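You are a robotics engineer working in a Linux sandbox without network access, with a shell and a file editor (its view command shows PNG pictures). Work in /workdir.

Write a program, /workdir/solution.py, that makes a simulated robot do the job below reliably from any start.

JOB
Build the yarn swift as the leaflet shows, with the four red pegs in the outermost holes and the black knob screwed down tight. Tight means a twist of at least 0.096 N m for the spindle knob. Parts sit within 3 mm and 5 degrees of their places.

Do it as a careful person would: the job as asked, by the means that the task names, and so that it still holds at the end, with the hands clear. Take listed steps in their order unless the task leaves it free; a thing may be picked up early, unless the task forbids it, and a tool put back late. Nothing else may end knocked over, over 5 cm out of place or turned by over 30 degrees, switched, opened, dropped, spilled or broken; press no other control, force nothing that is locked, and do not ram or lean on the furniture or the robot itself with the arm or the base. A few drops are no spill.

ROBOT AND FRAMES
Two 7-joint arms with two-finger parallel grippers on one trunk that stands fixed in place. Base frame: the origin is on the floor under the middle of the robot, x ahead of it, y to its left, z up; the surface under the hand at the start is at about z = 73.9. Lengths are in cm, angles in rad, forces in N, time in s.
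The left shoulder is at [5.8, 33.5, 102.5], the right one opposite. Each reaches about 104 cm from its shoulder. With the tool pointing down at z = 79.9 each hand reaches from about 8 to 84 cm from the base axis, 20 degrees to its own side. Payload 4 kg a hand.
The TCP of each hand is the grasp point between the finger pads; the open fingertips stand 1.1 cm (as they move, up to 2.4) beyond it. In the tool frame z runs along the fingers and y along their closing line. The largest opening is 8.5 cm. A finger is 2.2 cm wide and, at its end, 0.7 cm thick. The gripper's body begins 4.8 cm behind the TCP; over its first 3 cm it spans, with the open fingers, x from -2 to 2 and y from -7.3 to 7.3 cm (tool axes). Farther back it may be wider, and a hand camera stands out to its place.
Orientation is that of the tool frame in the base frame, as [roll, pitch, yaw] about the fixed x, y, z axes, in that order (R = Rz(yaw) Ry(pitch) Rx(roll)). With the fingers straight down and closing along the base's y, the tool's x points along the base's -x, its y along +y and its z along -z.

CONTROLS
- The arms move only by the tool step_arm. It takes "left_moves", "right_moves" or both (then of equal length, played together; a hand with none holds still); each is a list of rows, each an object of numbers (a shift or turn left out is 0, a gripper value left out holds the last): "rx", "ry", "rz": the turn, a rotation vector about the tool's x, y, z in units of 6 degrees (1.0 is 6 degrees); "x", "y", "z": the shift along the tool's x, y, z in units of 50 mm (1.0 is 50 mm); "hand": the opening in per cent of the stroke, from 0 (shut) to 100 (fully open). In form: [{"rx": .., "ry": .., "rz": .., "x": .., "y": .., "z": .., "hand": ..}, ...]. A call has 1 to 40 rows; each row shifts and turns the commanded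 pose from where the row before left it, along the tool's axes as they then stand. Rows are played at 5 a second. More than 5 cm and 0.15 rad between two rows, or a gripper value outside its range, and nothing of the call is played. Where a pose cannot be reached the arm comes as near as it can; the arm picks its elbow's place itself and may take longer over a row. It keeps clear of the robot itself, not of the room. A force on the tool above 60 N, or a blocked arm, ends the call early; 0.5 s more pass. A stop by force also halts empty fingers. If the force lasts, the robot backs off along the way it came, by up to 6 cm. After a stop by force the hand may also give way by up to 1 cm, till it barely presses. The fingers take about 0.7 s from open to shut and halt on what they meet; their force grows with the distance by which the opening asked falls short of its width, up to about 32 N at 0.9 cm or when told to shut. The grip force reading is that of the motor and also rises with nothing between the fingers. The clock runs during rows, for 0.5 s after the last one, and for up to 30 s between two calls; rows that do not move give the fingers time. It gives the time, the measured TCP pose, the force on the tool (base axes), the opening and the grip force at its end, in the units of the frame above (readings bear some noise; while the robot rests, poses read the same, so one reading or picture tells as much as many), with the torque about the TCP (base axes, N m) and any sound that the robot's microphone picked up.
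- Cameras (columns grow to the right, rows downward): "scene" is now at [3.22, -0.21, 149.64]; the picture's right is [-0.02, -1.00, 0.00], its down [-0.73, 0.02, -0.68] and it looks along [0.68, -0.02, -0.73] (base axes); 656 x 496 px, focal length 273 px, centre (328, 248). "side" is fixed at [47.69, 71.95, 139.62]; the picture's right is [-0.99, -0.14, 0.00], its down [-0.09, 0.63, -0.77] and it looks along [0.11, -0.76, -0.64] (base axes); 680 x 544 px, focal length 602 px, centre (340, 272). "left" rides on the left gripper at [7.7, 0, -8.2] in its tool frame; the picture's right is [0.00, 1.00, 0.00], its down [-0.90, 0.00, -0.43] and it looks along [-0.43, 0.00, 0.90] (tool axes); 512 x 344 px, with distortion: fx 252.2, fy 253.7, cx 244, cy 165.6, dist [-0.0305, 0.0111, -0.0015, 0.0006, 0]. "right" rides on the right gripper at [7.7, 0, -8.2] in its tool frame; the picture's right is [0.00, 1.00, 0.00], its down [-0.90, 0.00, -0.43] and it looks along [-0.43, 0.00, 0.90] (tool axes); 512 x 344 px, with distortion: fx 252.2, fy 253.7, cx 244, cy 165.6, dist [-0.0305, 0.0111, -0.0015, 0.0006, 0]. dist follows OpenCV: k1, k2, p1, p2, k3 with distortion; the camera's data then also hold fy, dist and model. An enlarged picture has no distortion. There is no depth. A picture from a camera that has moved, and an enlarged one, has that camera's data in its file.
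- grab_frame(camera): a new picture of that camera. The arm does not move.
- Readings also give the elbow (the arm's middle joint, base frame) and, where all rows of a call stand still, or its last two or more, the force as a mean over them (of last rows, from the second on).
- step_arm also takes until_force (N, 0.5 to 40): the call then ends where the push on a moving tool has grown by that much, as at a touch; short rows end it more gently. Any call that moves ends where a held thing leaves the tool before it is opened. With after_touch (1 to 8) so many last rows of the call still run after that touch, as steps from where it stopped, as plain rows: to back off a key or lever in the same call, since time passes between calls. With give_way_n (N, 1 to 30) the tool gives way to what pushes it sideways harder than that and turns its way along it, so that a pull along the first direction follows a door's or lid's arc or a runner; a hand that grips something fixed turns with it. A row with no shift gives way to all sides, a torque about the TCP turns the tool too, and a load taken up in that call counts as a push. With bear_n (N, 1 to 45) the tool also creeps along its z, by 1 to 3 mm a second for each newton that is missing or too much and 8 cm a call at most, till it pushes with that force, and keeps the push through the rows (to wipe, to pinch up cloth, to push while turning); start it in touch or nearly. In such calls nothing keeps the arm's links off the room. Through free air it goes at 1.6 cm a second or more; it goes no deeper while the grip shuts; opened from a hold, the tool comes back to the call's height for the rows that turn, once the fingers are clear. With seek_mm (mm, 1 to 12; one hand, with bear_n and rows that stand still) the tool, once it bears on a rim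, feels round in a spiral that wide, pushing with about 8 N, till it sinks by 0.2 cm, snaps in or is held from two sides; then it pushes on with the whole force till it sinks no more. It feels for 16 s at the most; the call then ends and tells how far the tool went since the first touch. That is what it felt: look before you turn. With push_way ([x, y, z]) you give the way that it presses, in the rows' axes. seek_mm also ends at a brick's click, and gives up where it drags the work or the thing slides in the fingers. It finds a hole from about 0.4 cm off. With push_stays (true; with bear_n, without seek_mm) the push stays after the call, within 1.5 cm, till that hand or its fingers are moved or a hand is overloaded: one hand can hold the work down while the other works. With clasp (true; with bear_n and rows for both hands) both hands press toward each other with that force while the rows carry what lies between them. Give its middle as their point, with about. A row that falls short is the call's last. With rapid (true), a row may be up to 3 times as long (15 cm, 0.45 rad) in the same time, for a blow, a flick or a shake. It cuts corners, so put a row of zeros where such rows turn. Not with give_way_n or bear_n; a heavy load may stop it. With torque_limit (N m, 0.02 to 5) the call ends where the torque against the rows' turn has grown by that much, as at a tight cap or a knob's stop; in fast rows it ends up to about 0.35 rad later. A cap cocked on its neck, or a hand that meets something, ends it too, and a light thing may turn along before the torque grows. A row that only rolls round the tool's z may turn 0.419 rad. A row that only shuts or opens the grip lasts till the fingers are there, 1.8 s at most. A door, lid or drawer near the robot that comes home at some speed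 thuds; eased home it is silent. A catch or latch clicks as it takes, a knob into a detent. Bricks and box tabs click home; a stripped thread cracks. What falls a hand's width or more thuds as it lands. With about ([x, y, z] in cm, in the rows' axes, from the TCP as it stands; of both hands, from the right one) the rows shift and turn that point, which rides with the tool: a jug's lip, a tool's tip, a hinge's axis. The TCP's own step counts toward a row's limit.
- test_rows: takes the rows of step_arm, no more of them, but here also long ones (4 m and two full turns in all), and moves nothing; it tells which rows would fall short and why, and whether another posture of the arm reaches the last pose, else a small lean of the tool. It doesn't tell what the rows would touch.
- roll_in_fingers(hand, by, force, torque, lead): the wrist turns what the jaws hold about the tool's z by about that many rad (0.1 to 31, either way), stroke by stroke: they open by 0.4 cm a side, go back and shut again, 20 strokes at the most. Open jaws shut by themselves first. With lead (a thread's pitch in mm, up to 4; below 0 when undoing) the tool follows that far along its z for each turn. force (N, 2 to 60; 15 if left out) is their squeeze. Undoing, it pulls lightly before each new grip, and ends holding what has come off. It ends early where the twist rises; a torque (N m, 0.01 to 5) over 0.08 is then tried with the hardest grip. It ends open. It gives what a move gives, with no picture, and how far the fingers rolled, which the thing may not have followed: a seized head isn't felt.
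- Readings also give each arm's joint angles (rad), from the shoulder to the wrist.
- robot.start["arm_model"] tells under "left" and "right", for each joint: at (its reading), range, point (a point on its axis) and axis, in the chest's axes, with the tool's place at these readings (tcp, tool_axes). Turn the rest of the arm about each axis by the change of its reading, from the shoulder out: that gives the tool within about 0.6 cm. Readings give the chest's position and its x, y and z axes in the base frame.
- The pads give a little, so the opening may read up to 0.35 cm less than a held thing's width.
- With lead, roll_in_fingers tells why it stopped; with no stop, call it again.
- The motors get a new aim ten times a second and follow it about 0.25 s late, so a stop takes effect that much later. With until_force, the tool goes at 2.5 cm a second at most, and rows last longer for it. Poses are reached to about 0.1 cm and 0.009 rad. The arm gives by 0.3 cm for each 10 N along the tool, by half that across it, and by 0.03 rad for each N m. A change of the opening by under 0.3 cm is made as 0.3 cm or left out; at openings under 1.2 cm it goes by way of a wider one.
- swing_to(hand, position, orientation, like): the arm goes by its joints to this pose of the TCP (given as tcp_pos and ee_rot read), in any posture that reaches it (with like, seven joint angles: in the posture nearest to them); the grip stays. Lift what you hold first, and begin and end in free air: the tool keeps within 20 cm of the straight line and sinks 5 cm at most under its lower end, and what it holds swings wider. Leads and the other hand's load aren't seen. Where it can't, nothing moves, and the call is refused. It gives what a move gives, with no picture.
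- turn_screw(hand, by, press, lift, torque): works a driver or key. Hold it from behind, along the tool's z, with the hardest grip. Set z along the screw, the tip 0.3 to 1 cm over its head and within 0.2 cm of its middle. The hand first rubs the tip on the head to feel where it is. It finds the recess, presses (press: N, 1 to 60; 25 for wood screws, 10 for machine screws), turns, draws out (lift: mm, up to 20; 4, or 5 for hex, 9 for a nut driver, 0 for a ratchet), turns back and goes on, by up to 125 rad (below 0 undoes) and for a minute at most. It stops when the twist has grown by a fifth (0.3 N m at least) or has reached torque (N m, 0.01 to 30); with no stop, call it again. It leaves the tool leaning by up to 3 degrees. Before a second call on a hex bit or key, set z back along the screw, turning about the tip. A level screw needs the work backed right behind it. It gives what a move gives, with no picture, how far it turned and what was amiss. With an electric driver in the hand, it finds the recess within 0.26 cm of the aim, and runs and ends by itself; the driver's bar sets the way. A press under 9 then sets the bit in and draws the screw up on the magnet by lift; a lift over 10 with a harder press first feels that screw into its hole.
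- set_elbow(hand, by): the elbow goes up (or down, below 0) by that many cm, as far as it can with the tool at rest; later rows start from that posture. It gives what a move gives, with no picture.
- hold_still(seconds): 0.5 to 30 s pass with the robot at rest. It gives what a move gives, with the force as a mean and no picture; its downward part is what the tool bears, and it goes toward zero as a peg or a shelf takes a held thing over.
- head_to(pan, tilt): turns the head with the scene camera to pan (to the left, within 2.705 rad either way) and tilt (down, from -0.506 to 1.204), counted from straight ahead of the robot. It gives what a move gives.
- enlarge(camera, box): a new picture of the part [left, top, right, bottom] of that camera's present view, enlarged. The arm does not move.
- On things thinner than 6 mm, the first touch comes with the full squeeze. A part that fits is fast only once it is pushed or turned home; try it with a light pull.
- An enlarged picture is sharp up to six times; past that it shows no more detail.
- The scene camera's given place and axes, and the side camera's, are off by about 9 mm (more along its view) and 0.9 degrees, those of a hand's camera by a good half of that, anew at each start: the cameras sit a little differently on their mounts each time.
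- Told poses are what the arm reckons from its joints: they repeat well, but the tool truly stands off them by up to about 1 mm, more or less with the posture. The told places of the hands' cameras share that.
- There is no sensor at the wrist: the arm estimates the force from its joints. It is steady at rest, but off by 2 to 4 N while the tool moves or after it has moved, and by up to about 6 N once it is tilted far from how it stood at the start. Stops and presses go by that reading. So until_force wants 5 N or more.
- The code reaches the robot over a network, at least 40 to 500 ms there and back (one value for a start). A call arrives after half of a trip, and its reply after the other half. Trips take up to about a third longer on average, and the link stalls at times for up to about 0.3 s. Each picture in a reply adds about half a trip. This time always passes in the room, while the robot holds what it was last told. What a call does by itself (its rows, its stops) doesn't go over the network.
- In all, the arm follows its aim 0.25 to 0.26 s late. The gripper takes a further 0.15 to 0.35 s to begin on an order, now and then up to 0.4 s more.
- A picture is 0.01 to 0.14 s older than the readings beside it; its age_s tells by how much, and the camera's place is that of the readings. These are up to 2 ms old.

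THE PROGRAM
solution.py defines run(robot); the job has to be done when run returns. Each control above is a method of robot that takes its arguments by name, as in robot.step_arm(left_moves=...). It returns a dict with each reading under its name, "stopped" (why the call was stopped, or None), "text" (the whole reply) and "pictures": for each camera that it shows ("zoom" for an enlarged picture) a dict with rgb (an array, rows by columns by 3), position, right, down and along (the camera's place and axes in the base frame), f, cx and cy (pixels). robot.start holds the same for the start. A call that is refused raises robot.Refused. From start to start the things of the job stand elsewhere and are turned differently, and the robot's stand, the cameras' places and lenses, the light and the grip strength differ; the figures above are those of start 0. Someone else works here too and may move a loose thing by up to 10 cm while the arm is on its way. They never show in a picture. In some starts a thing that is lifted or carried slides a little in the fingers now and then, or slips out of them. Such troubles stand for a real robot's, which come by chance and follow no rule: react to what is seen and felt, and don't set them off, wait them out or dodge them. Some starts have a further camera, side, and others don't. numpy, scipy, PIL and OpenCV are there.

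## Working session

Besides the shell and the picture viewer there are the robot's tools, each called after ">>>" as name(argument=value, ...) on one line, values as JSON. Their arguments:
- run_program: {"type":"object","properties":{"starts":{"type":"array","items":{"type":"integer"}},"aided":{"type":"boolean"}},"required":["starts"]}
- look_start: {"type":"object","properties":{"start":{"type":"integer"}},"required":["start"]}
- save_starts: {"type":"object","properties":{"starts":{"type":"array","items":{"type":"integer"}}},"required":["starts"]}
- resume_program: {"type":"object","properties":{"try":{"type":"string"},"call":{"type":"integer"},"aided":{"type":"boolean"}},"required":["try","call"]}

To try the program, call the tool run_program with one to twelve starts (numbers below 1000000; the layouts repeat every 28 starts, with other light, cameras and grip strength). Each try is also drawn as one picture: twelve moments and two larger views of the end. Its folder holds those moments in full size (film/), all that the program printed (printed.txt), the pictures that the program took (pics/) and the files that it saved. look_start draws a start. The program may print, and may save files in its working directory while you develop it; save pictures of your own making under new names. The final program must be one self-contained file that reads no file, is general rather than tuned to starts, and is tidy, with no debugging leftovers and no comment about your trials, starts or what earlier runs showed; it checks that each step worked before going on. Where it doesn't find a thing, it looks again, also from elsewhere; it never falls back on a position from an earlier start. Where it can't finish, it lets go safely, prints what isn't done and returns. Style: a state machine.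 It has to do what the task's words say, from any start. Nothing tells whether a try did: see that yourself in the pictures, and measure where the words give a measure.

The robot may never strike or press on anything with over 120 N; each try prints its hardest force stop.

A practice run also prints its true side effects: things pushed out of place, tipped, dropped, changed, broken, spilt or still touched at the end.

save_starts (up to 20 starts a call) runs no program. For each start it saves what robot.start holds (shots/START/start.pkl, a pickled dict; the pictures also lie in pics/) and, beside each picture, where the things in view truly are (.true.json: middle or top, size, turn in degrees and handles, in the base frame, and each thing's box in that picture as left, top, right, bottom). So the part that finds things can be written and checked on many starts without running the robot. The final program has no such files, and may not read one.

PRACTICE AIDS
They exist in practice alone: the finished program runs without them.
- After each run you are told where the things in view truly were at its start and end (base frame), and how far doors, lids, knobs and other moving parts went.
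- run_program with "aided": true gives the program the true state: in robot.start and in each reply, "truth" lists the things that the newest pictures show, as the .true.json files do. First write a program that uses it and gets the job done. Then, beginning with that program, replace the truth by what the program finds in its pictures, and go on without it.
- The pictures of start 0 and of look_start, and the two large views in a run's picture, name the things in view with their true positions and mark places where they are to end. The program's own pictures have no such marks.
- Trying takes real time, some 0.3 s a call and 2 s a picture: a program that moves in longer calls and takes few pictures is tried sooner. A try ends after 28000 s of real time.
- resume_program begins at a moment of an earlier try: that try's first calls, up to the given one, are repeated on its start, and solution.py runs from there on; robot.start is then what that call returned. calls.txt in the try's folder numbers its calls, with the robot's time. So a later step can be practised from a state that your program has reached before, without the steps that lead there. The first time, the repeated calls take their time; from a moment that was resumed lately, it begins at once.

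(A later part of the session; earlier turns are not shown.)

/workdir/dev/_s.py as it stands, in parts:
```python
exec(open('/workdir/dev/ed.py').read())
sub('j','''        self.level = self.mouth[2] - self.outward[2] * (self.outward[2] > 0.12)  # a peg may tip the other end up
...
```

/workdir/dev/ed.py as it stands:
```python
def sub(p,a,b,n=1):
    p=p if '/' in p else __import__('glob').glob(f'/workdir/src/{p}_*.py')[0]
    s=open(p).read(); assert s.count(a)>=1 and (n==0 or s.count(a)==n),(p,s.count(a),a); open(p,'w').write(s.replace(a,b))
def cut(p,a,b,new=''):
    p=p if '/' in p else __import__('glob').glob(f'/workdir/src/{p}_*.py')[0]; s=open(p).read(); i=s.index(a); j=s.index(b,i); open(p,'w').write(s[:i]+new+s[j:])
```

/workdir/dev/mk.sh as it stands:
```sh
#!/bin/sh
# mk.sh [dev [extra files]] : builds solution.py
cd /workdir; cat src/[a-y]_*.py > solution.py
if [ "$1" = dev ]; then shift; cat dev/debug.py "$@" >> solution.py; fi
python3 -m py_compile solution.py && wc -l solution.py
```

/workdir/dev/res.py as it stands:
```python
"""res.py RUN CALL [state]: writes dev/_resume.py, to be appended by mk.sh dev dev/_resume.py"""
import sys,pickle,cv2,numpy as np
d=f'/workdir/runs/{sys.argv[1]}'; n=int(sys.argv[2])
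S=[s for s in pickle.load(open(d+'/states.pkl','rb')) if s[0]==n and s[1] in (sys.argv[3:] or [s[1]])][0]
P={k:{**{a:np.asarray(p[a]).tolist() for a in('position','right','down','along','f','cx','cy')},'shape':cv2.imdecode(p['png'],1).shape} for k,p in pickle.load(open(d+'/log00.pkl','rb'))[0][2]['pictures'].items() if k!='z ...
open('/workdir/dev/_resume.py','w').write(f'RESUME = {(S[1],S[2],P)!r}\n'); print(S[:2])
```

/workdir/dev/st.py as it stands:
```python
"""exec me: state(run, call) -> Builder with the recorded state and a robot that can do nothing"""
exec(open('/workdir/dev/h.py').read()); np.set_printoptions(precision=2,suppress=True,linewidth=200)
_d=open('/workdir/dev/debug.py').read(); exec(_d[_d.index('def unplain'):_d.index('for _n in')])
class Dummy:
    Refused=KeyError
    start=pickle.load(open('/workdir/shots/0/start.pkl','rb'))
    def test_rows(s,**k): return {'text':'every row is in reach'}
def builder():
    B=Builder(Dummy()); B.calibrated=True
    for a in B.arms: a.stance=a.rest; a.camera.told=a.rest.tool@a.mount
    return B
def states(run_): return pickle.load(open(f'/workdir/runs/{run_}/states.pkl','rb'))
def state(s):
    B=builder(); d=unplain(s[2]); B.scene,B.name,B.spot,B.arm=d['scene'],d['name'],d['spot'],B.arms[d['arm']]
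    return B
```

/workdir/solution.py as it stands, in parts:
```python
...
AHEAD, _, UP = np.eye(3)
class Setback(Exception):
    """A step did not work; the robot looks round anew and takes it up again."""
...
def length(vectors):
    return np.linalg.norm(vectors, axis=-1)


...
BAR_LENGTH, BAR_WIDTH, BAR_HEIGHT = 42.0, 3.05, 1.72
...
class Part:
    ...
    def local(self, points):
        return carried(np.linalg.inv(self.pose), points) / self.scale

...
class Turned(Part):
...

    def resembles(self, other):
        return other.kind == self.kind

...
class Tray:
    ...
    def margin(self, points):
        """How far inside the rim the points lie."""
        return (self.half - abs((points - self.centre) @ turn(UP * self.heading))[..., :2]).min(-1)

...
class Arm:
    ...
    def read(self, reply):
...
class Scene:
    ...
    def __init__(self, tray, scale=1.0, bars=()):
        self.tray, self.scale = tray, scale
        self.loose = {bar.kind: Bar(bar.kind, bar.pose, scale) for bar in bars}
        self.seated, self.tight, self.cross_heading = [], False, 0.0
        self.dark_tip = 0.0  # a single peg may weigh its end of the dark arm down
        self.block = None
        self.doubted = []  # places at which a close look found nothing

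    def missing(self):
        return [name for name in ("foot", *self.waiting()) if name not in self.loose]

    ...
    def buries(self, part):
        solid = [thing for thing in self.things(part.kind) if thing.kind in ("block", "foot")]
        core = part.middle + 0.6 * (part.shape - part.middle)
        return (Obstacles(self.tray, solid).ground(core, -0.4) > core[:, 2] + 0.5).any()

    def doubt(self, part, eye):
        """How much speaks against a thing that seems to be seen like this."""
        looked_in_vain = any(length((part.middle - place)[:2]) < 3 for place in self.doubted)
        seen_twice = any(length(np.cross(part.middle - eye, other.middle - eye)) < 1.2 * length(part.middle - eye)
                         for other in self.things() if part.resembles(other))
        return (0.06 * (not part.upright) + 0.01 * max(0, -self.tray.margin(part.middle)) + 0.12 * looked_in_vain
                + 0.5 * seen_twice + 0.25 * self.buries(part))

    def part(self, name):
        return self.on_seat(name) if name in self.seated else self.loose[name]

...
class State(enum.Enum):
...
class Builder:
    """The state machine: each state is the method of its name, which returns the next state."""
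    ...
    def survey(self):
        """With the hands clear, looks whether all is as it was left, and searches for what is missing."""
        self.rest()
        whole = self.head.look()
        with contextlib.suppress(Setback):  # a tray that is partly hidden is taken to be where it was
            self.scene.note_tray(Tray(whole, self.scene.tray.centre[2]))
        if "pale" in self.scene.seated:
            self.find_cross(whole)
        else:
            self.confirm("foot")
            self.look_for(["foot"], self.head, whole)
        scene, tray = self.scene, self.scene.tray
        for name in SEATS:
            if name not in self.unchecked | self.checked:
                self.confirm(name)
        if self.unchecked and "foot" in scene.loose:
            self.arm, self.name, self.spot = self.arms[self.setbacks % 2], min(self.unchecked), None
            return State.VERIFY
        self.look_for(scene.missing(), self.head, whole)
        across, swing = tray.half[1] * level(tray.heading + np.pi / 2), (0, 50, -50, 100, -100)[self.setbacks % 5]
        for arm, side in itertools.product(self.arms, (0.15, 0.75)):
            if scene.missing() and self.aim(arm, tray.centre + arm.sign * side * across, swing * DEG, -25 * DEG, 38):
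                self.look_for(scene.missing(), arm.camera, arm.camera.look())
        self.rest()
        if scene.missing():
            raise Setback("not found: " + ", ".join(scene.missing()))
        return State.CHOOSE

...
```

```bash
cd /workdir; ls -d runs/049* ; awk '/INJECTED/{f=1} f' runs/050_start0/trace.txt | head -50 | cut -c1-170; cat dev/c3.py; cat dev/f.py | head -30
```

```text
INJECTED DROP pale call 187
line_up: the pale is not in the hand
[187] t=237.3 RECOVER pale left
[191] t=245.1 SURVEY pale left
   [203] #102 candidates s pale q0.92 moved [-1.12 -0.26  0.69] err [ 0.11  0.12 -0.3 ] tilt 93.9/95 dyaw -0.4
   [203] #103 candidates s pale q0.94 moved [-0.2  -0.04  0.32] err [-0.09  0.08  0.01] tilt 93.8/95 dyaw -0.4
   [203] #105 candidates s pale q0.94 moved [-0.21 -0.05  0.33] err [-0.1   0.08  0.03] tilt 93.7/95 dyaw -0.3
   [203] #106 candidates s pale q0.94 moved [-0.02 -0.    0.04] err [-0.12  0.07  0.06] tilt 93.7/95 dyaw -0.3
   [203] #108 candidates s pale q0.94 moved [-0.49 -0.34 -0.28] err [ 0.35 -0.04 -0.68] tilt 94.0/95 dyaw -0.5
   [203] #109 candidates s pale q0.93 moved [-0.08  0.02  0.13] err [ 0.27 -0.02 -0.55] tilt 94.1/95 dyaw -0.5
   [203] #111 candidates s pale q0.94 moved [-0.1   0.02  0.15] err [ 0.26 -0.02 -0.53] tilt 94.0/95 dyaw -0.5
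   [203] #112 candidates s pale q0.94 moved [-0.02  0.01  0.03] err [ 0.24 -0.01 -0.5 ] tilt 94.0/95 dyaw -0.5
   [203] #114 candidates s pale q0.96 moved [-0.71 -0.16  0.07] err [-0.12  0.08  0.07] tilt 93.6/95 dyaw -0.4
   [203] #115 candidates s pale q0.95 moved [-0.02 -0.01  0.03] err [-0.14  0.07  0.09] tilt 93.7/95 dyaw -0.3
   [203] #117 candidates s pale q0.95 moved [-0.02 -0.01  0.02] err [-0.14  0.07  0.09] tilt 93.7/95 dyaw -0.3
   [203] #118 candidates s pale q0.95 moved [-0. -0.  0.] err [-0.14  0.07  0.09] tilt 93.7/95 dyaw -0.3
   [203] #150 candidates s pale q1.00 moved [-0.85 -0.03 -1.25] err [ 0.38  0.36 -2.25] tilt 64.0/95 dyaw -0.8
   [203] #151 candidates s pale q0.98 moved [ 0.01  0.04 -0.02] err [ 0.39  0.4  -2.27] tilt 64.0/95 dyaw -0.9
   [203] #152 candidates s pale q0.98 moved [ 0.04  0.02 -0.06] err [ 0.41  0.38 -2.31] tilt 64.0/95 dyaw -0.9
   [203] #153 candidates s pale q0.98 moved [-0.    0.03 -0.  ] err [ 0.41  0.41 -2.31] tilt 64.0/95 dyaw -0.9
   [203] #154 candidates s pale q0.95 moved [-0.05 -0.26  0.03] err [ 0.8   0.04 -0.36] tilt 65.0/95 dyaw -1.1
   [203] #155 candidates s pale q0.95 moved [ 0. -0.  0.] err [ 0.8   0.04 -0.36] tilt 65.0/95 dyaw -1.1
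   [203] #156 candidates s pale q0.95 moved [-0. -0.  0.] err [ 0.8   0.04 -0.36] tilt 65.0/95 dyaw -1.1
   [203] #157 candidates s pale q0.95 moved [ 0. -0.  0.] err [ 0.8   0.04 -0.36] tilt 65.0/95 dyaw -1.1
   [203] #158 candidates s pale q0.95 moved [-0.04 -0.18  0.01] err [0.55 0.06 0.01] tilt 65.0/95 dyaw -1.1
   [203] #159 candidates s pale q0.95 moved [-0.    0.03 -0.  ] err [0.55 0.09 0.01] tilt 65.0/95 dyaw -1.1
   [203] #160 candidates s pale q0.95 moved [ 0.    0.02 -0.01] err [0.55 0.08 0.  ] tilt 65.0/95 dyaw -1.1
   [203] #161 candidates s pale q0.95 moved [-0.  0. -0.] err [0.55 0.09 0.  ] tilt 65.0/95 dyaw -1.1
   [203] #172 candidates s pale q0.86 moved [-0.09  0.85  0.09] err [ 1.68  0.49 -2.85] tilt 95.8/95 dyaw -0.7
   [203] #192 candidates s pale q0.89 moved [ 0.17  0.03 -1.3 ] err [-0.2   0.04  0.2 ] tilt 93.5/95 dyaw -2.3
   [203] #193 candidates s pale q0.92 moved [ 0.14  0.06 -0.22] err [-0.07  0.1  -0.02] tilt 93.7/95 dyaw -2.2
   [203] #195 candidates s pale q0.93 moved [ 0.14  0.05 -0.23] err [-0.06  0.1  -0.03] tilt 93.7/95 dyaw -1.7
   [203] #196 candidates s pale q0.93 moved [ 0.02 -0.   -0.04] err [-0.04  0.1  -0.07] tilt 93.7/95 dyaw -1.7
   [203] #198 candidates s pale q0.90 moved [ 0.14 -0.29 -1.22] err [-0.62 -0.36  0.88] tilt 93.1/95 dyaw -2.2
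   [203] #199 candidates s pale q0.90 moved [ 0.09  0.58 -0.18] err [-0.53  0.22  0.7 ] tilt 93.3/95 dyaw -2.1
   [203] #201 candidates s pale q0.91 moved [ 0.17  0.05 -0.28] err [-0.44 -0.31  0.6 ] tilt 93.4/95 dyaw -1.7
   [203] #202 candidates s pale q0.90 moved [ 0.02  0.49 -0.05] err [-0.43  0.18  0.54] tilt 93.4/95 dyaw -1.7
   [203] #204 candidates s pale q0.88 moved [ 0.19 -0.29 -1.3 ] err [-0.82 -0.43  1.2 ] tilt 92.9/95 dyaw -2.4
   [203] #205 candidates s pale q0.89 moved [ 0.18  0.67 -0.33] err [-0.64  0.24  0.87] tilt 93.2/95 dyaw -2.3
   [203] #207 candidates s pale q0.90 moved [ 0.05  0.33 -0.1 ] err [-0.77 -0.09  1.1 ] tilt 93.1/95 dyaw -1.7
   [203] #208 candidates s pale q0.90 moved [ 0.03  0.02 -0.05] err [-0.74 -0.07  1.05] tilt 93.2/95 dyaw -1.7
   [203] #210 candidates s pale q0.92 moved [-0.03  0.02 -0.99] err [-0.4   0.04  0.51] tilt 93.4/95 dyaw 0.7
   [203] #211 candidates s pale q0.92 moved [ 0.04  0.01 -0.07] err [-0.36  0.04  0.44] tilt 93.5/95 dyaw 0.6
   [203] #213 candidates s pale q0.92 moved [ 0.06  0.01 -0.1 ] err [-0.34  0.05  0.41] tilt 93.5/95 dyaw 0.4
   [203] #214 candidates s pale q0.92 moved [ 0.01  0.   -0.02] err [-0.33  0.05  0.39] tilt 93.5/95 dyaw 0.4
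   [203] #216 candidates s pale q0.90 moved [ 0.13 -0.32 -1.21] err [-0.63 -0.4   0.9 ] tilt 93.2/95 dyaw 0.3
   [203] #217 candidates s pale q0.93 moved [ 0.18  0.45 -0.31] err [-0.45  0.05  0.58] tilt 93.3/95 dyaw 0.3
   [203] #219 candidates s pale q0.93 moved [ 0.2   0.43 -0.35] err [-0.43  0.03  0.55] tilt 93.4/95 dyaw 0.4
   [203] #220 candidates s pale q0.93 moved [ 0.04  0.01 -0.06] err [-0.39  0.05  0.49] tilt 93.4/95 dyaw 0.4
   [203] #222 candidates s pale q0.91 moved [ 0.39  0.15 -1.65] err [-0.62  0.01  0.86] tilt 93.2/95 dyaw 1.1
import sys; A3=sys.argv[1:]; __name__='x'
exec(open('/workdir/dev/c2.py').read())
run_,n,name=A3[0],int(A3[1]),A3[2]
S=states(run_); i=[k for k,s in enumerate(S) if s[0]==n and s[1]=='survey'][0]; s=S[i]
B=state(s); B.head.error=unplain(s[2])['head']; R=B.head.robot=Replay(run_,n,S[i+1][0]+1); whole=B.head.look(); T=R.truth
S0=state([x for x in S if x[1]=='choose'][0]).scene; S0.note_block(); B.scene.block=S0.block
B.scene.forget(name); kind=kind_of(name); long,wide,_=PATCHES[kind]; out=[]
for patch in patches(kind,whole,B.scene.tray,B.scene.things(),3):
    ends = patch[0] + np.outer((-1, 1), level(patch[1])) * (long - wide) / 2
    view = B.head.look(np.vstack([around(end, wide / 2 + 1.5) for end in ends])); print('patch',patch,R.score)
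    for p in candidates(kind,patch,view,B.scene): print(f'  q{p.quality:.2f}',te(p,T)); out.append((p.quality,p,view))
out.sort(key=lambda x:-x[0])
mont([draw(v,[p],B.scene.things()) for q,p,v in out[:2]],2,W=640,labels=[f'{q:.2f}' for q,_,_ in out[:2]])
"""f.py RUN ids...: draws the recorded fits (a trailing r: refit with the present source). exec me for cases()/redo()."""
exec(open('/workdir/dev/h.py').read()); np.set_printoptions(precision=2)
import functools
@functools.lru_cache(3)
def chunk(run_,k): return pickle.load(open(f'/workdir/runs/{run_}/log{k:02d}.pkl','rb'))
def entry(run_,n): return chunk(run_,n//150)[n%150]
def thing(p): return Fingers(*p[1:]) if p[0]=='fingers' else Block(*p) if p[0]=='block' else new_part('collar',pose(),1) if p[0]=='stand' else new_part(*p)
def cases(*pats): return [dict(c,run=d.split('/')[-2],id=i) for r in pats for d in sorted(glob.glob(f'/workdir/runs/{r}/fits.pkl')) for i,c in enumerate(pickle.load(open(d,'rb')))]
def unpack(c):
    vs=[]
    for n,told,name,err,fing in c['views']:
        pic=entry(c['run'],n)[2]['pictures']['zoom']
        vs.append(View({**pic,'rgb':cv2.imdecode(pic['png'],1)},types.SimpleNamespace(name=name,error=err,hidden_by=[thing(a) for a in fing]))); vs[-1].told=told
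    return thing(c['part']),vs,[thing(h) for h in c['hid']]
def redo(c,**k):
    p,vs,hid=unpack(c); a=dict(shift=c['shift'],tilt=c['tilt'],axes=c['axes'],about=c['about'],hidden_by=hid,tries=c['tries']); a.update(k)
    return fit(p,vs,**a)
def show(cs,again=False,cols=3,W=640,last=False,**k):
    ims=[];lb=[]
    for c in cs:
        p,vs,hid=unpack(c); r=redo(c,**k) if again else thing(c['res'])
        for v in vs[-1:] if last else vs: ims.append(draw(v,[r],hid,k=2 if W>700 else 1)); lb.append(f"{c['run']} #{c['id']} [{c['n']}] {c['who']} {r.kind} q{r.quality or c['q']:.2f}")
    mont(ims,min(cols,len(ims)),W=W,labels=lb)
if sys.argv[0].endswith('/f.py'):
    C=cases(sys.argv[1]); show([C[int(x)] for x in sys.argv[2:] if x.isdigit()],'r' in sys.argv,last='l' in sys.argv)ls: cannot access 'runs/049*': No such file or directory
```

```bash
cd /workdir && awk '/INJECTED/{f=1} f' runs/050_start0/trace.txt | grep -v " candidates " | head -24 | cut -c1-170; python3 dev/f.py 050_start0 117 153 161
```

```text
INJECTED DROP pale call 187
line_up: the pale is not in the hand
[187] t=237.3 RECOVER pale left
[191] t=245.1 SURVEY pale left
[205] t=250.6 CHOOSE pale left
[206] t=250.6 FETCH pale left
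   grasp left [48.35 14.33 77.58] h116 l0
   [212] #285 sight l pale q0.59 moved [ 1.17 -0.12  1.13] err [0.55 0.02 0.5 ] tilt 68.7/95 dyaw -0.3
   [212] #286 sight l pale q0.63 moved [-0.02  0.44  0.07] err [0.52 0.46 0.57] tilt 68.8/95 dyaw -0.2
fetch: the pale is not where it was
[215] t=289.9 RECOVER pale left
[216] t=311.5 SURVEY pale left
survey: not found: pale
[260] t=496.1 RECOVER pale left
[261] t=498.2 SURVEY pale left
survey: not found: pale
[290] t=601.2 RECOVER pale left
[291] t=603.4 SURVEY pale left
survey: not found: pale
[320] t=716.5 RECOVER pale left
[321] t=718.6 SURVEY pale left
survey: not found: pale
[362] t=852.7 RECOVER pale left
[363] t=854.8 SURVEY pale left
```

View /workdir/dev/m.png

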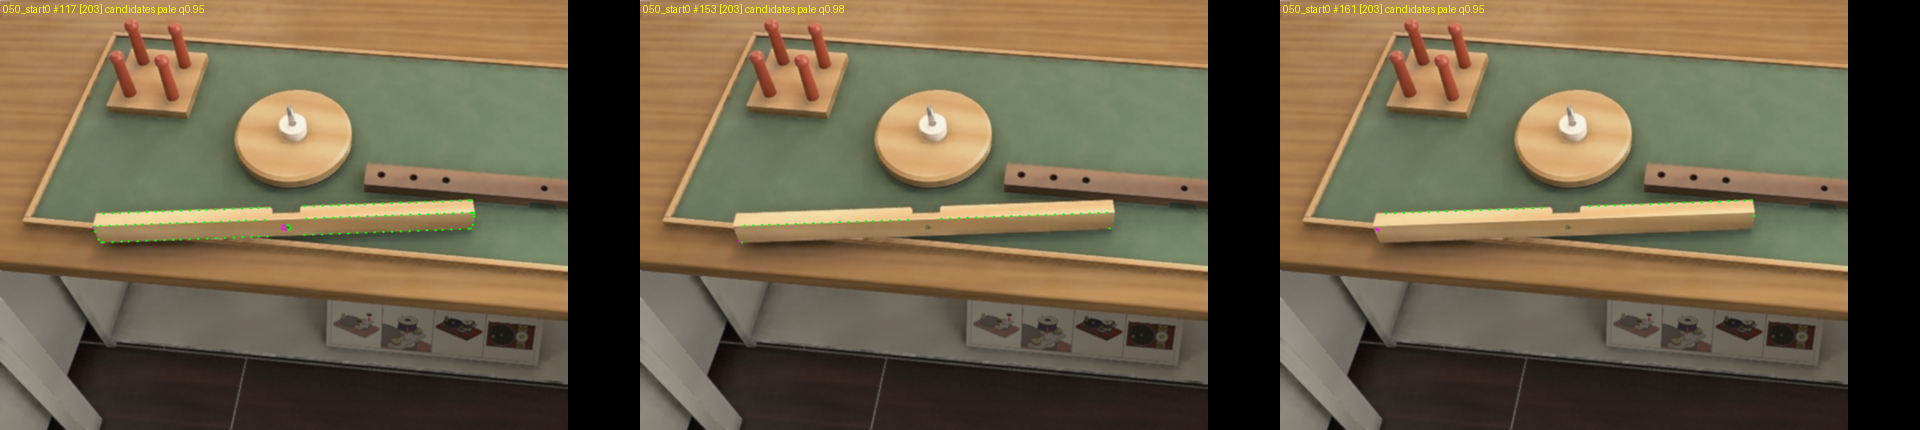

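```bash
cd /workdir && (python3 dev/c3.py 050_start0 191 pale > dev/_a.txt 2>&1 & python3 dev/c3.py 050_start0 216 pale > dev/_b.txt 2>&1; wait); head -24 dev/_a.txt; echo; head -24 dev/_b.txt; sed -n 1,60p dev/c2.py
```

```text
patch (array([49.96, 11.2 , 75.98]), np.float64(1.6)) 1.0
  q0.31 (array([ 0.75,  0.29, -1.29]), 95, np.float64(176.9))
  q0.29 (array([ 0.72, -0.03, -1.23]), 95, np.float64(173.5))
  q0.29 (array([ 0.71,  1.6 , -1.33]), 95, np.float64(175.2))
  q0.71 (array([-0.1 ,  0.08,  0.03]), 95, np.float64(93.7))
  q0.75 (array([ 0.26, -0.02, -0.53]), 95, np.float64(94.0))
  q0.75 (array([-0.12,  0.08,  0.07]), 95, np.float64(93.6))
  q0.49 (array([ 0.69,  1.3 , -0.96]), 95, np.float64(150.7))
  q0.49 (array([ 0.63, -0.14, -0.77]), 95, np.float64(150.5))
  q0.49 (array([ 0.66, -0.24, -0.82]), 95, np.float64(150.5))
  q0.26 (array([ 0.58, -0.57, -0.98]), 95, np.float64(158.2))
  q0.35 (array([ 0.41, -0.08, -0.79]), 95, np.float64(155.3))
  q0.44 (array([-0.24,  0.05,  0.18]), 95, np.float64(155.2))
  q0.79 (array([-0.62,  0.13, -0.63]), 95, np.float64(64.0))
  q0.61 (array([ 0.8 ,  0.04, -0.36]), 95, np.float64(65.0))
  q0.61 (array([0.55, 0.06, 0.01]), 95, np.float64(65.0))
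  q0.17 (array([ 0.92,  0.48, -0.41]), 95, np.float64(120.1))
  q0.23 (array([0.44, 0.01, 0.35]), 95, np.float64(119.9))
  q0.49 (array([ 0.46, -0.64, -0.85]), 95, np.float64(96.3))
  q0.22 (array([-2.  ,  2.07,  0.02]), 95, np.float64(174.6))
  q0.22 (array([-1.82,  1.25,  1.89]), 95, np.float64(165.8))
  q0.24 (array([-2.04,  0.51,  2.65]), 95, np.float64(166.0))
  q0.27 (array([-0.34,  0.13,  0.23]), 95, np.float64(173.4))
  q0.23 (array([-1.87,  0.07, -0.06]), 95, np.float64(172.3))

patch (array([49.96, 11.2 , 75.98]), np.float64(1.6)) 1.0
  q0.20 (array([ 0.37, -0.78, -0.61]), 95, np.float64(172.5))
  q0.20 (array([ 0.56,  0.3 , -1.  ]), 95, np.float64(170.6))
  q0.20 (array([ 0.59, -0.05, -1.01]), 95, np.float64(169.5))
  q0.61 (array([ 0.39, -0.05, -0.74]), 95, np.float64(94.1))
  q0.66 (array([ 0.28, -0.03, -0.57]), 95, np.float64(94.1))
  q0.63 (array([-0.13,  0.07,  0.09]), 95, np.float64(93.7))
  q0.34 (array([ 0.5 , -0.48, -0.52]), 95, np.float64(150.8))
  q0.34 (array([ 0.57,  1.24, -0.78]), 95, np.float64(150.5))
  q0.35 (array([ 0.11, -0.08,  0.  ]), 95, np.float64(150.2))
  q0.14 (array([ 0.65, -0.44, -1.11]), 95, np.float64(157.5))
  q0.24 (array([ 0.33, -0.05, -0.67]), 95, np.float64(155.1))
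  q0.33 (array([-0.29,  0.08,  0.26]), 95, np.float64(154.6))
  q0.60 (array([-0.65,  0.13, -0.59]), 95, np.float64(64.2))
  q0.49 (array([ 0.8 ,  0.04, -0.36]), 95, np.float64(65.0))
  q0.49 (array([0.55, 0.09, 0.  ]), 95, np.float64(65.0))
  q0.24 (array([ 0.33,  0.01, -0.61]), 95, np.float64(106.7))
  q0.14 (array([0.43, 0.09, 0.37]), 95, np.float64(119.6))
  q0.15 (array([0.32, 0.08, 0.54]), 95, np.float64(119.6))
  q0.13 (array([-1.96, -0.75,  0.15]), 95, np.float64(174.1))
  q-0.01 (array([-2.07,  2.5 ,  1.26]), 95, np.float64(171.6))
  q0.15 (array([-2.15,  0.52,  2.57]), 95, np.float64(166.0))
  q0.15 (array([-0.27,  0.01,  0.11]), 95, np.float64(172.3))
  q0.17 (array([-2.09, -0.61,  0.36]), 95, np.float64(171.2))
"""c2.py RUN [calls]: replays the head's part of recorded surveys with the present source"""
import sys; A=sys.argv[1:]; sys.argv=['x']
exec(open('/workdir/dev/st.py').read())
import functools
@functools.lru_cache(3)
def chunk(run_,k): return pickle.load(open(f'/workdir/runs/{run_}/log{k:02d}.pkl','rb'))
def entry(run_,n): return chunk(run_,n//150)[n%150]
class Replay:
    def __init__(s,run_,a,b):
        s.E=[]
        for n in range(a,b):
            try: e=entry(run_,n)
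            except Exception: break
            if e[0]=='enlarge' and e[1]['camera']=='scene': s.E.append(e)
    def enlarge(s,camera,box):
        def score(e):
            b=e[1]['box']; i=max(0,min(b[2],box[2])-max(b[0],box[0]))*max(0,min(b[3],box[3])-max(b[1],box[1])); a=(box[2]-box[0])*(box[3]-box[1]); c=(b[2]-b[0])*(b[3]-b[1])
            return (i/a)**3*i/c
        e=max(s.E,key=score); s.score=score(e); s.truth=e[2].get('truth',[])
        p=e[2]['pictures']['zoom']; return {'pictures':{'zoom':{**p,'rgb':cv2.imdecode(p['png'],1)}}}
def te(r,truth):
    ts=[t for t in truth if r.kind in t['name']]
    if not ts: return None
    t=min(ts,key=lambda t:length(r.middle-t['centre'])); return r.middle-t['centre'],t['tilt'],round(np.degrees(np.arccos(min(1,r.axis[2]))),1)
if __name__=='__main__':
  ims=[];lb=[]
  for run_ in [a for a in A if 'start' in a]:
    S=states(run_); want=[int(a) for a in A if a.isdigit()]
    for s,nx in zip(S,S[1:]+[(S[-1][0]+60,)]):
        if s[1]!='survey' or want and s[0] not in want: continue
        B=state(s); d=unplain(s[2]); B.head.error=d['head']; R=B.head.robot=Replay(run_,s[0],nx[0]+1)
        if not R.E: continue
        whole=B.head.look(); T=R.truth
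        try: t=Tray(whole,B.scene.tray.centre[2]); out=f'tray {length(t.centre-B.scene.tray.centre):.2f} {(t.heading-B.scene.tray.heading)*40:.2f}'
        except Setback as x: out=str(x)
        first=[x for x in S if x[1]=='choose'][0]; S0=state(first).scene; S0.note_block(); B.scene.block=S0.block
        if 'tray' not in A:
          if out.startswith('tray'): B.scene.note_tray(t)
          if 'pale' in B.scene.seated and 'foot' in B.scene.loose:
            try: B.find_cross(whole); out+=f" cross {te(B.scene.part('pale'),T)}"
            except Setback as x: out+=' cross: '+str(x)
          for name in B.scene.missing():
            t0=time.time(); B.look_for([name],B.head,whole); p=B.scene.loose.get(name)
            out+=f'\n    {name}: '+(f'q{p.quality:.2f} {te(p,T)}' if p else 'NONE')+f' {time.time()-t0:.1f}s pic{R.score:.2f}'
            if p and 'v' in A: ims.append(draw(B.head.look(p.shape),[p],B.scene.things(name))); lb.append(f'{run_} {s[0]} {name}')
        print(run_,s[0],out,flush=True)
  if ims: mont(ims,min(3,len(ims)),W=640,labels=lb)
```

```bash
cd /workdir && python3 - <<'E'
exec(open('/workdir/dev/ed.py').read())
sub('b','''    def resembles(self, other):
        return isinstance(other, Bar) and''','''    def edge_on(self, eye):
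        """Whether a broad face is seen at so flat an angle that only one long edge can be made out."""
        _, before, above = abs(self.local(eye) - UP * BAR_HEIGHT / 2)
        return 0.025 * before < above - BAR_HEIGHT / 2 < 0.15 * before

    def resembles(self, other):
        return isinstance(other, Bar) and''')
sub('h','''        self.doubted = []  # places at which a close look found nothing
''','''        self.doubted = []  # places at which a close look found nothing
        self.at_a_loss = False  # after a search in vain, fainter leads and doubted ones are taken up too
''')
sub('h','''        looked_in_vain = any(length((part.middle - place)[:2]) < 3 for place in self.doubted)
''','''        looked_in_vain = any(length((part.middle - place)[:2]) < 3 for place in self.doubted)
        edge_on = isinstance(part, Bar) and part.edge_on(eye)
''')
sub('h','''        return (0.06 * (not part.upright) + 0.01 * max(0, -self.tray.margin(part.middle)) + 0.12 * looked_in_vain
                + 0.5 * seen_twice + 0.25 * self.buries(part))''','''        return (0.06 * (not part.upright) + 0.01 * max(0, -self.tray.margin(part.middle)) + 0.2 * edge_on
                + 0.5 * seen_twice + 0.25 * self.buries(part) + (-0.06 if self.at_a_loss else 0.12 * looked_in_vain))''')
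sub('k','''        if scene.missing():
            raise Setback("not found: "''','''        scene.at_a_loss = bool(scene.missing())
        if scene.at_a_loss:
            raise Setback("not found: "''')
E
dev/mk.sh; awk 'length>120{print FILENAME": "FNR}' solution.py
cat > dev/x_stop2.py <<'E'

_choose = Builder.choose
def _choose2(self):
    return State.END if 'dark' in self.scene.seated else _choose(self)
Builder.choose = _choose2
MOST_SETBACKS = 8
E
grep -n "SURVEY" runs/050_start273/trace.txt; python3 dev/res.py 050_start0 191 survey && dev/mk.sh dev dev/_resume.py dev/x_stop2.py
```

```text
2253 solution.py
11:[52] t=79.9 SURVEY foot left
28:[84] t=119.9 SURVEY foot left spot [63.   17.38 73.75] axis [0. 0. 1.]
35:[109] t=150.8 SURVEY collar right
63:[180] t=221.2 SURVEY collar right
92:[253] t=294.1 SURVEY pale left
120:[323] t=367.6 SURVEY dark right
(191, 'survey')
2380 solution.py
```

>>> resume_program(try="050_start0", call=191, aided=true)

```text
start 0: the program ran to its end; ended at 637 s after 301 calls; force stops 0; side effects: none; picture: runs/051_start0/film.png
truly, at the start (base frame, cm): swift foot middle [67.4, -1.4, 78.0], turned -96.0 degrees; bearing collar middle [60.8, -29.8, 75.3], turned -61.0 degrees; pale swift arm middle [50.0, 12.5, 75.4], turned 82.0 degrees; dark swift arm middle [53.6, -18.7, 75.4], turned -96.0 degrees; red swift peg middle [68.8, 33.0, 79.0], turned -96.0 degrees; red swift peg middle [74.5, 32.5, 79.0], turned -96.0 degrees; red swift peg middle [68.2, 27.3, 79.0], turned -96.0 degrees; red swift peg middle [73.9, 26.8, 79.0], turned -96.0 degrees; spindle knob middle [58.3, -34.7, 75.9], turned -104.0 degrees; green project tray middle [61.4, -0.8, 74.9], turned -96.0 degrees
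truly, at the end (base frame, cm): swift foot middle [61.7, 11.2, 78.0], turned -96.0 degrees; bearing collar middle [61.7, 11.1, 77.6], turned -61.0 degrees; pale swift arm middle [61.7, 11.2, 79.2], turned -65.0 degrees; dark swift arm middle [61.7, 11.1, 79.2], turned 25.0 degrees; red swift peg middle [68.8, 33.0, 79.0], turned -96.0 degrees; red swift peg middle [74.5, 32.5, 79.0], turned -96.0 degrees; red swift peg middle [68.2, 27.3, 79.0], turned -96.0 degrees; red swift peg middle [73.9, 26.8, 79.0], turned -96.0 degrees; spindle knob middle [58.3, -34.8, 75.9], turned -104.0 degrees
line_up: the hand cannot set the pale down
seat: the pale sticks on the spindle
set_down: the hand cannot set the pale down
Not done: seating the knob, seating the peg 1, seating the peg 2, seating the peg 3, seating the peg 4, tightening the knob
```

```bash
cd /workdir && grep -v " candidates " runs/051_start0/trace.txt | head -70 | cut -c1-180
```

```text
[1] t=0 SURVEY pale left
[15] t=250.9 CHOOSE pale left
[16] t=250.9 FETCH pale left
   grasp left [48.84 14.26 78.29] h117 l0
   [22] #198 sight l pale q0.97 moved [ 0.05  0.01 -0.22] err [-0.05  0.07 -0.19] tilt 93.7/95 dyaw -0.2
   [22] #199 sight l pale q0.97 moved [-0.    0.02 -0.01] err [-0.05  0.09 -0.2 ] tilt 93.8/95 dyaw -0.2
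   [24] #200 fetch l pale q1.00 moved [-0.04 -0.    0.01] err [-0.1   0.07 -0.17] tilt 93.7/95 dyaw -0.3
[25] t=292.0 TURN_OVER pale left
   [31] #201 sight_load l pale q0.99 moved [0.   0.03 0.14] err [-0.03  0.01 -0.05] tilt 89.8/90 dyaw -0.0
   [43] #202 turn_over s pale q0.98 moved [-0.21  0.11  0.17] err [-0.2   0.07  0.11] tilt 0.3/0 dyaw 0.3
[43] t=333.4 LINE_UP pale right
line_up: the hand cannot set the pale down
[43] t=333.4 RECOVER pale right
[44] t=335.9 SET_DOWN pale right spot [50.3   4.88 74.48] axis [0. 0. 1.]
   placing [50.15  1.56 76.92] h45 l0
   [48] #203 sight_load r pale q1.00 moved [ 0.21 -0.09 -0.13] err [ 0.06 -0.01  0.01] tilt 0.2/0 dyaw -0.1
   placing [49.97  1.69 77.  ] h45 l0
   [57] #204 sight r pale q1.00 moved [-0.02  0.02 -0.02] err [ 0.05 -0.01 -0.05] tilt 0.4/0 dyaw 0.4
[57] t=352.1 SURVEY pale right spot [50.3   4.88 74.48] axis [0. 0. 1.]
[69] t=359.1 CHOOSE pale right spot [50.3   4.88 74.48] axis [0. 0. 1.]
[70] t=359.1 FETCH pale right
   grasp left [50.67  8.28 77.19] h-66 l0
   [75] #213 sight l pale q0.99 moved [-0.07  0.08 -0.09] err [-0.02  0.08 -0.12] tilt 0.0/0 dyaw 0.4
   [77] #214 fetch l pale q0.99 moved [ 0.02 -0.01 -0.09] err [ 0.    0.05 -0.14] tilt 0.2/0 dyaw 0.4
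[78] t=375.8 LINE_UP pale left
   placing [60.25 14.17 80.85] h-46 l-0
   [88] #215 __init__ r foot q0.91 moved [ 0.15 -0.05 -0.02] err [ 0.16  0.   -0.05] tilt 0.4/0
   watcher 53 cm, -15 deg
   [90] #216 sight_load l pale q0.99 moved [ 0.06 -0.03 -0.07] err [ 0.05 -0.02 -0.13] tilt 0.2/0 dyaw 0.3
   [91] #217 measure l foot q0.98 moved [-0.12 -0.01 -0.01] err [ 0.04 -0.01 -0.06] tilt 0.4/0
   [94] #218 way [ 0.03 -0.04 -1.21] tcpz 85.30 pressed 0.00 tip [ 0.2 -0.2] q[0.92]
   [97] #219 way [-0.   -0.01 -0.37] tcpz 84.47 pressed 0.00 tip [ 0.  -0.3] q[0.93]
[97] t=399.9 INSERT pale left
   [100] #220 way [ 0.    0.   -0.29] tcpz 84.38 pressed 0.00 tip [ 0.  -0.3] q[0.93]
   [103] #221 way [ 0.01  0.02 -0.13] tcpz 84.24 pressed 0.00 tip [ 0.  -0.4] q[0.94]
   [106] #222 way [ 0.03  0.04 -0.04] tcpz 84.13 pressed 0.00 tip [ 0.  -0.4] q[0.94]
   [109] #223 way [0.01 0.03 0.03] tcpz 84.06 pressed 0.00 tip [ 0.  -0.4] q[0.94]
   [112] #224 way [0.01 0.05 0.18] tcpz 83.92 pressed 0.00 tip [ 0.  -0.3] q[0.93]
   [115] #225 way [0.01 0.05 0.22] tcpz 83.87 pressed 0.00 tip [ 0.  -0.4] q[0.94]
   [118] #226 way [0.01 0.06 0.37] tcpz 83.73 pressed 0.00 tip [ 0.  -0.4] q[0.94]
[118] t=413.4 SEAT pale left
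   [119] step_arm t=415.6 stopped in row 6 (left hand): the force on the tool changed by as much as was asked; the c [] [60.3, 14.06, 82.72] [-2.2, -1.4, 1.0] 3.04
   [120] step_arm t=417.0 stopped in row 4 (left hand): the force on the tool changed by as much as was asked; the c [] [60.27, 14.07, 82.63] [-1.6, 0.4, -1.4] 3.04
   [121] step_arm t=418.5 stopped in row 4 (left hand): the force on the tool changed by as much as was asked; the c [] [60.29, 14.09, 82.58] [-1.8, 1.3, -0.5] 3.04
   [122] step_arm t=419.9 stopped in row 4 (left hand): the force on the tool changed by as much as was asked; the c [] [60.36, 14.13, 82.55] [-1.6, 0.0, -2.3] 3.04
   [123] step_arm t=421.4 stopped in row 4 (left hand): the force on the tool changed by as much as was asked; the c [] [60.3, 14.15, 82.48] [-1.5, 0.8, -2.1] 3.04
   [124] step_arm t=422.9 stopped in row 4 (left hand): the force on the tool changed by as much as was asked; the c [] [60.33, 14.11, 82.43] [-3.5, 2.8, -2.0] 3.04
   [125] step_arm t=424.4 stopped in row 4 (left hand): the force on the tool changed by as much as was asked; the c [] [60.34, 14.08, 82.36] [-3.2, 0.6, -1.9] 3.04
   [126] step_arm t=426.0 stopped in row 5 (left hand): the force on the tool changed by as much as was asked; the c [] [60.3, 14.06, 82.11] [-2.9, 1.1, -4.0] 3.04
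   [127] step_arm t=427.9 stopped in row 5 (left hand): the force on the tool changed by as much as was asked; the c [] [60.38, 14.11, 82.08] [-2.8, 0.6, -2.6] 3.04
   [128] step_arm t=429.6 stopped in row 5 (left hand): the force on the tool changed by as much as was asked; the c [] [60.34, 14.09, 82.01] [-3.2, 1.0, -1.9] 3.04
   [129] step_arm t=431.4 stopped in row 5 (left hand): the force on the tool changed by as much as was asked; the c [] [60.33, 14.08, 82.01] [-4.4, 1.4, -0.9] 3.04
   [130] step_arm t=433.1 stopped in row 5 (left hand): the force on the tool changed by as much as was asked; the c [] [60.37, 14.1, 82.01] [-3.5, 0.8, -1.3] 3.04
seat: the pale sticks on the spindle
[130] t=433.1 RECOVER pale left
[134] t=443.9 SET_DOWN pale left spot [51.08 12.34 74.48] axis [0. 0. 1.]
   placing [51.37 15.59 77.15] h-75 l-0
   [141] #227 sight_load l pale q0.69 moved [0.01 0.27 0.68] err [ 0.01  0.09 -0.19] tilt 6.1/11 dyaw 1.5
   [141] #228 sight_load l pale q0.99 moved [-0.02  0.22  0.81] err [-0.02  0.04 -0.06] tilt 11.2/11 dyaw 0.5
set_down: the hand cannot set the pale down
[141] t=455.2 RECOVER pale left spot [51.08 12.34 74.48] axis [0. 0. 1.]
[146] t=465.5 SURVEY pale left spot [51.08 12.34 74.48] axis [0. 0. 1.]
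[158] t=471.7 CHOOSE pale left spot [51.08 12.34 74.48] axis [0. 0. 1.]
[159] t=471.7 FETCH pale left
   grasp left [50.47  8.41 77.32] h114 l-8
   [165] #237 sight l pale q0.99 moved [ 0.11  0.03 -0.29] err [-0.07 -0.02 -0.15] tilt 0.5/0 dyaw -0.1
   [167] #238 fetch l pale q1.00 moved [-0.01 -0.01 -0.12] err [-0.08 -0.02 -0.15] tilt 0.5/0 dyaw -0.1
[168] t=490.1 LINE_UP pale left
   placing [60.05 14.59 80.92] h-46 l-8
   [178] #239 __init__ r foot q0.90 moved [ 0.18 -0.07 -0.03] err [ 0.09 -0.02 -0.06] tilt 0.4/0
```

```bash
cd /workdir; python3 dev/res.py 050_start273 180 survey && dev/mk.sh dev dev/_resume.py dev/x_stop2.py
```

```text
(180, 'survey')
2380 solution.py
```

>>> resume_program(try="048_start273", call=190, aided=true)

```text
start 273: the program ran to its end; ended at 579 s after 259 calls; force stops 0; side effects: none; picture: runs/052_start273/film.png
truly, at the start (base frame, cm): swift foot middle [72.7, 7.3, 77.3], turned -77.0 degrees; bearing collar middle [76.5, -28.0, 74.5], turned 129.0 degrees; pale swift arm middle [50.6, 21.6, 74.6], turned -77.0 degrees; dark swift arm middle [65.4, -13.9, 74.6], turned -77.0 degrees; red swift peg middle [62.6, 41.0, 78.3], turned -77.0 degrees; red swift peg middle [68.3, 42.4, 78.3], turned -77.0 degrees; red swift peg middle [63.9, 35.3, 78.3], turned -77.0 degrees; red swift peg middle [69.6, 36.7, 78.3], turned -77.0 degrees; spindle knob middle [73.2, -20.1, 75.2], turned 111.0 degrees; green project tray middle [66.9, 6.0, 74.2], turned -77.0 degrees
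truly, at the end (base frame, cm): swift foot middle [63.3, 17.6, 77.3], turned -76.0 degrees; bearing collar middle [63.3, 17.6, 76.9], turned -172.0 degrees; pale swift arm middle [63.3, 17.5, 78.5], turned -45.0 degrees; dark swift arm middle [63.3, 17.5, 78.5], turned -134.0 degrees; red swift peg middle [62.6, 41.0, 78.3], turned -77.0 degrees; red swift peg middle [68.3, 42.4, 78.3], turned -77.0 degrees; red swift peg middle [63.9, 35.3, 78.3], turned -77.0 degrees; red swift peg middle [69.6, 36.7, 78.3], turned -77.0 degrees; spindle knob middle [73.2, -20.1, 75.2], turned 111.0 degrees
turn_over: the pale arm is not yet right side up
line_up: the hand cannot set the pale down
Not done: seating the knob, seating the peg 1, seating the peg 2, seating the peg 3, seating the peg 4, tightening the knob
```

```bash
cd /workdir; grep -v " candidates " runs/052_start273/trace.txt | head -48 | cut -c1-170
```

```text
[1] t=0 SURVEY collar right
   [3] #0 confirm s foot q0.75 moved [ 0.18 -0.06 -0.12] err [ 0.09 -0.01  0.01] tilt 0.0/0
   [4] #1 confirm s pale q0.29 moved [-1.24 -0.49 -0.19] err [-8.58  9.67 -1.81] tilt 0.2/130 dyaw -42.7
   [4] #2 confirm s pale q0.28 moved [-0.    0.01 -0.  ] err [-8.58  9.69 -1.82] tilt 0.2/130 dyaw -42.7
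   [4] #3 confirm s pale q0.39 moved [-0.12  0.5  -0.01] err [-8.69 10.17 -1.83] tilt 179.8/130 dyaw -42.7
[13] t=0 CHOOSE collar right
[14] t=0 FETCH pale right
   grasp left [64.18  7.17 78.27] h-10 l5
   [19] #213 sight l pale q0.99 moved [-0.18  0.1  -0.04] err [-0.18  0.04 -0.05] tilt 130.5/130 dyaw -0.2
   [19] #214 sight l pale q0.99 moved [-0.01  0.01 -0.01] err [-0.19  0.05 -0.06] tilt 130.5/130 dyaw -0.2
   [19] #215 sight l pale q0.79 moved [ 0.22 -0.15  0.02] err [ 0.05 -0.11 -0.03] tilt 49.5/130 dyaw -0.2
   [21] #216 fetch l pale q0.99 moved [-0.01  0.01  0.03] err [-0.19  0.06 -0.02] tilt 130.4/130 dyaw -0.2
[22] t=283.0 TURN_OVER pale left
   [28] #217 sight_load l pale q0.93 moved [-0.14 -0.08 -0.02] err [-0.29 -0.17  0.32] tilt 93.2/90 dyaw -0.2
   [40] #218 turn_over s pale q0.90 moved [-0.01  0.18 -0.1 ] err [-0.02 -0.12  0.05] tilt 179.6/180 dyaw 0.2
   [40] #219 turn_over s pale q0.90 moved [ 0.01  0.   -0.01] err [-0.01 -0.11  0.04] tilt 179.6/180 dyaw 0.2
   [40] #220 turn_over s pale q0.60 moved [-0.01 -0.    0.01] err [-0.03 -0.12  0.06] tilt 0.4/180 dyaw 0.2
turn_over: the pale arm is not yet right side up
[40] t=322.0 RECOVER pale right
[41] t=324.6 SET_DOWN pale right spot [55.57  3.28 73.75] axis [0. 0. 1.]
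   placing [56.35 -0.08 76.74] h70 l0
   [45] #221 sight_load r pale q1.00 moved [-0.01  0.09 -0.13] err [ 0.04  0.02 -0.1 ] tilt 179.6/180 dyaw -0.5
   placing [56.38 -0.17 76.85] h70 l0
   [53] #222 sight r pale q0.99 moved [ 0.04  0.02 -0.08] err [ 0.07 -0.04 -0.05] tilt 179.9/180 dyaw -0.5
   [53] #223 sight r pale q0.99 moved [ 0. -0. -0.] err [ 0.07 -0.04 -0.06] tilt 179.8/180 dyaw -0.5
   [53] #224 sight r pale q0.82 moved [ 0.04 -0.21  0.03] err [ 0.11 -0.25 -0.03] tilt 0.1/180 dyaw -0.5
[53] t=338.8 SURVEY pale right spot [55.57  3.28 73.75] axis [0. 0. 1.]
   [59] #228 confirm s pale q0.65 moved [ 0.01  0.01 -0.02] err [ 0.14 -0.05 -0.05] tilt 0.6/180 dyaw -0.5
[65] t=346.1 CHOOSE pale right spot [55.57  3.28 73.75] axis [0. 0. 1.]
[66] t=346.1 FETCH pale right
   grasp left [56.33  0.18 76.49] h-43 l0
   [71] #235 sight l pale q0.99 moved [-0.02 -0.04  0.04] err [ 0.05 -0.05  0.11] tilt 179.5/180 dyaw -0.4
   [71] #236 sight l pale q0.99 moved [ 0.  0. -0.] err [ 0.05 -0.05  0.11] tilt 179.5/180 dyaw -0.4
   [71] #237 sight l pale q0.78 moved [-0.14  0.57  0.06] err [-0.09  0.52  0.17] tilt 0.3/180 dyaw -0.4
   [73] #238 fetch l pale q0.99 moved [-0.04  0.08 -0.08] err [ 0.02 -0.03  0.12] tilt 179.7/180 dyaw -0.5
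[74] t=363.0 TURN_OVER pale left
   [80] #239 sight_load l pale q0.96 moved [-0.05  0.01 -0.06] err [-0.01 -0.03  0.09] tilt 179.6/180 dyaw -0.5
   [92] #240 turn_over s pale q0.98 moved [ 0.05 -0.15  0.06] err [ 0.01 -0.12 -0.05] tilt 0.3/0 dyaw -0.0
[92] t=405.4 LINE_UP pale right
line_up: the hand cannot set the pale down
[92] t=405.4 RECOVER pale right
[93] t=407.8 SET_DOWN pale right spot [55.92  1.82 73.75] axis [0. 0. 1.]
   placing [56.61 -1.3  76.45] h71 l-0
   [97] #241 sight_load r pale q1.00 moved [-0.03  0.07 -0.05] err [-0.02 -0.06 -0.09] tilt 0.3/0 dyaw 0.3
   placing [56.68 -1.41 76.48] h71 l-0
   [106] #242 sight r pale q0.99 moved [-0.   -0.01 -0.04] err [ 0.03 -0.03 -0.07] tilt 0.2/0 dyaw -0.3
[106] t=423.4 SURVEY pale right spot [55.92  1.82 73.75] axis [0. 0. 1.]
[118] t=430.4 CHOOSE pale right spot [55.92  1.82 73.75] axis [0. 0. 1.]
```

```bash
cd /workdir && cp -r src dev/src_053 && dev/mk.sh && cp solution.py dev/solution_053.py && printf '\nDROP_P = dict(foot=0.15, collar=0.4, pale=0, dark=0, knob=0.5, peg=0.45)\nSEED = 5\nMOST_SETBACKS = 16\n' > dev/_p.py && dev/mk.sh dev dev/x_drop.py dev/_p.py
```

```text
2253 solution.py
2413 solution.py
```

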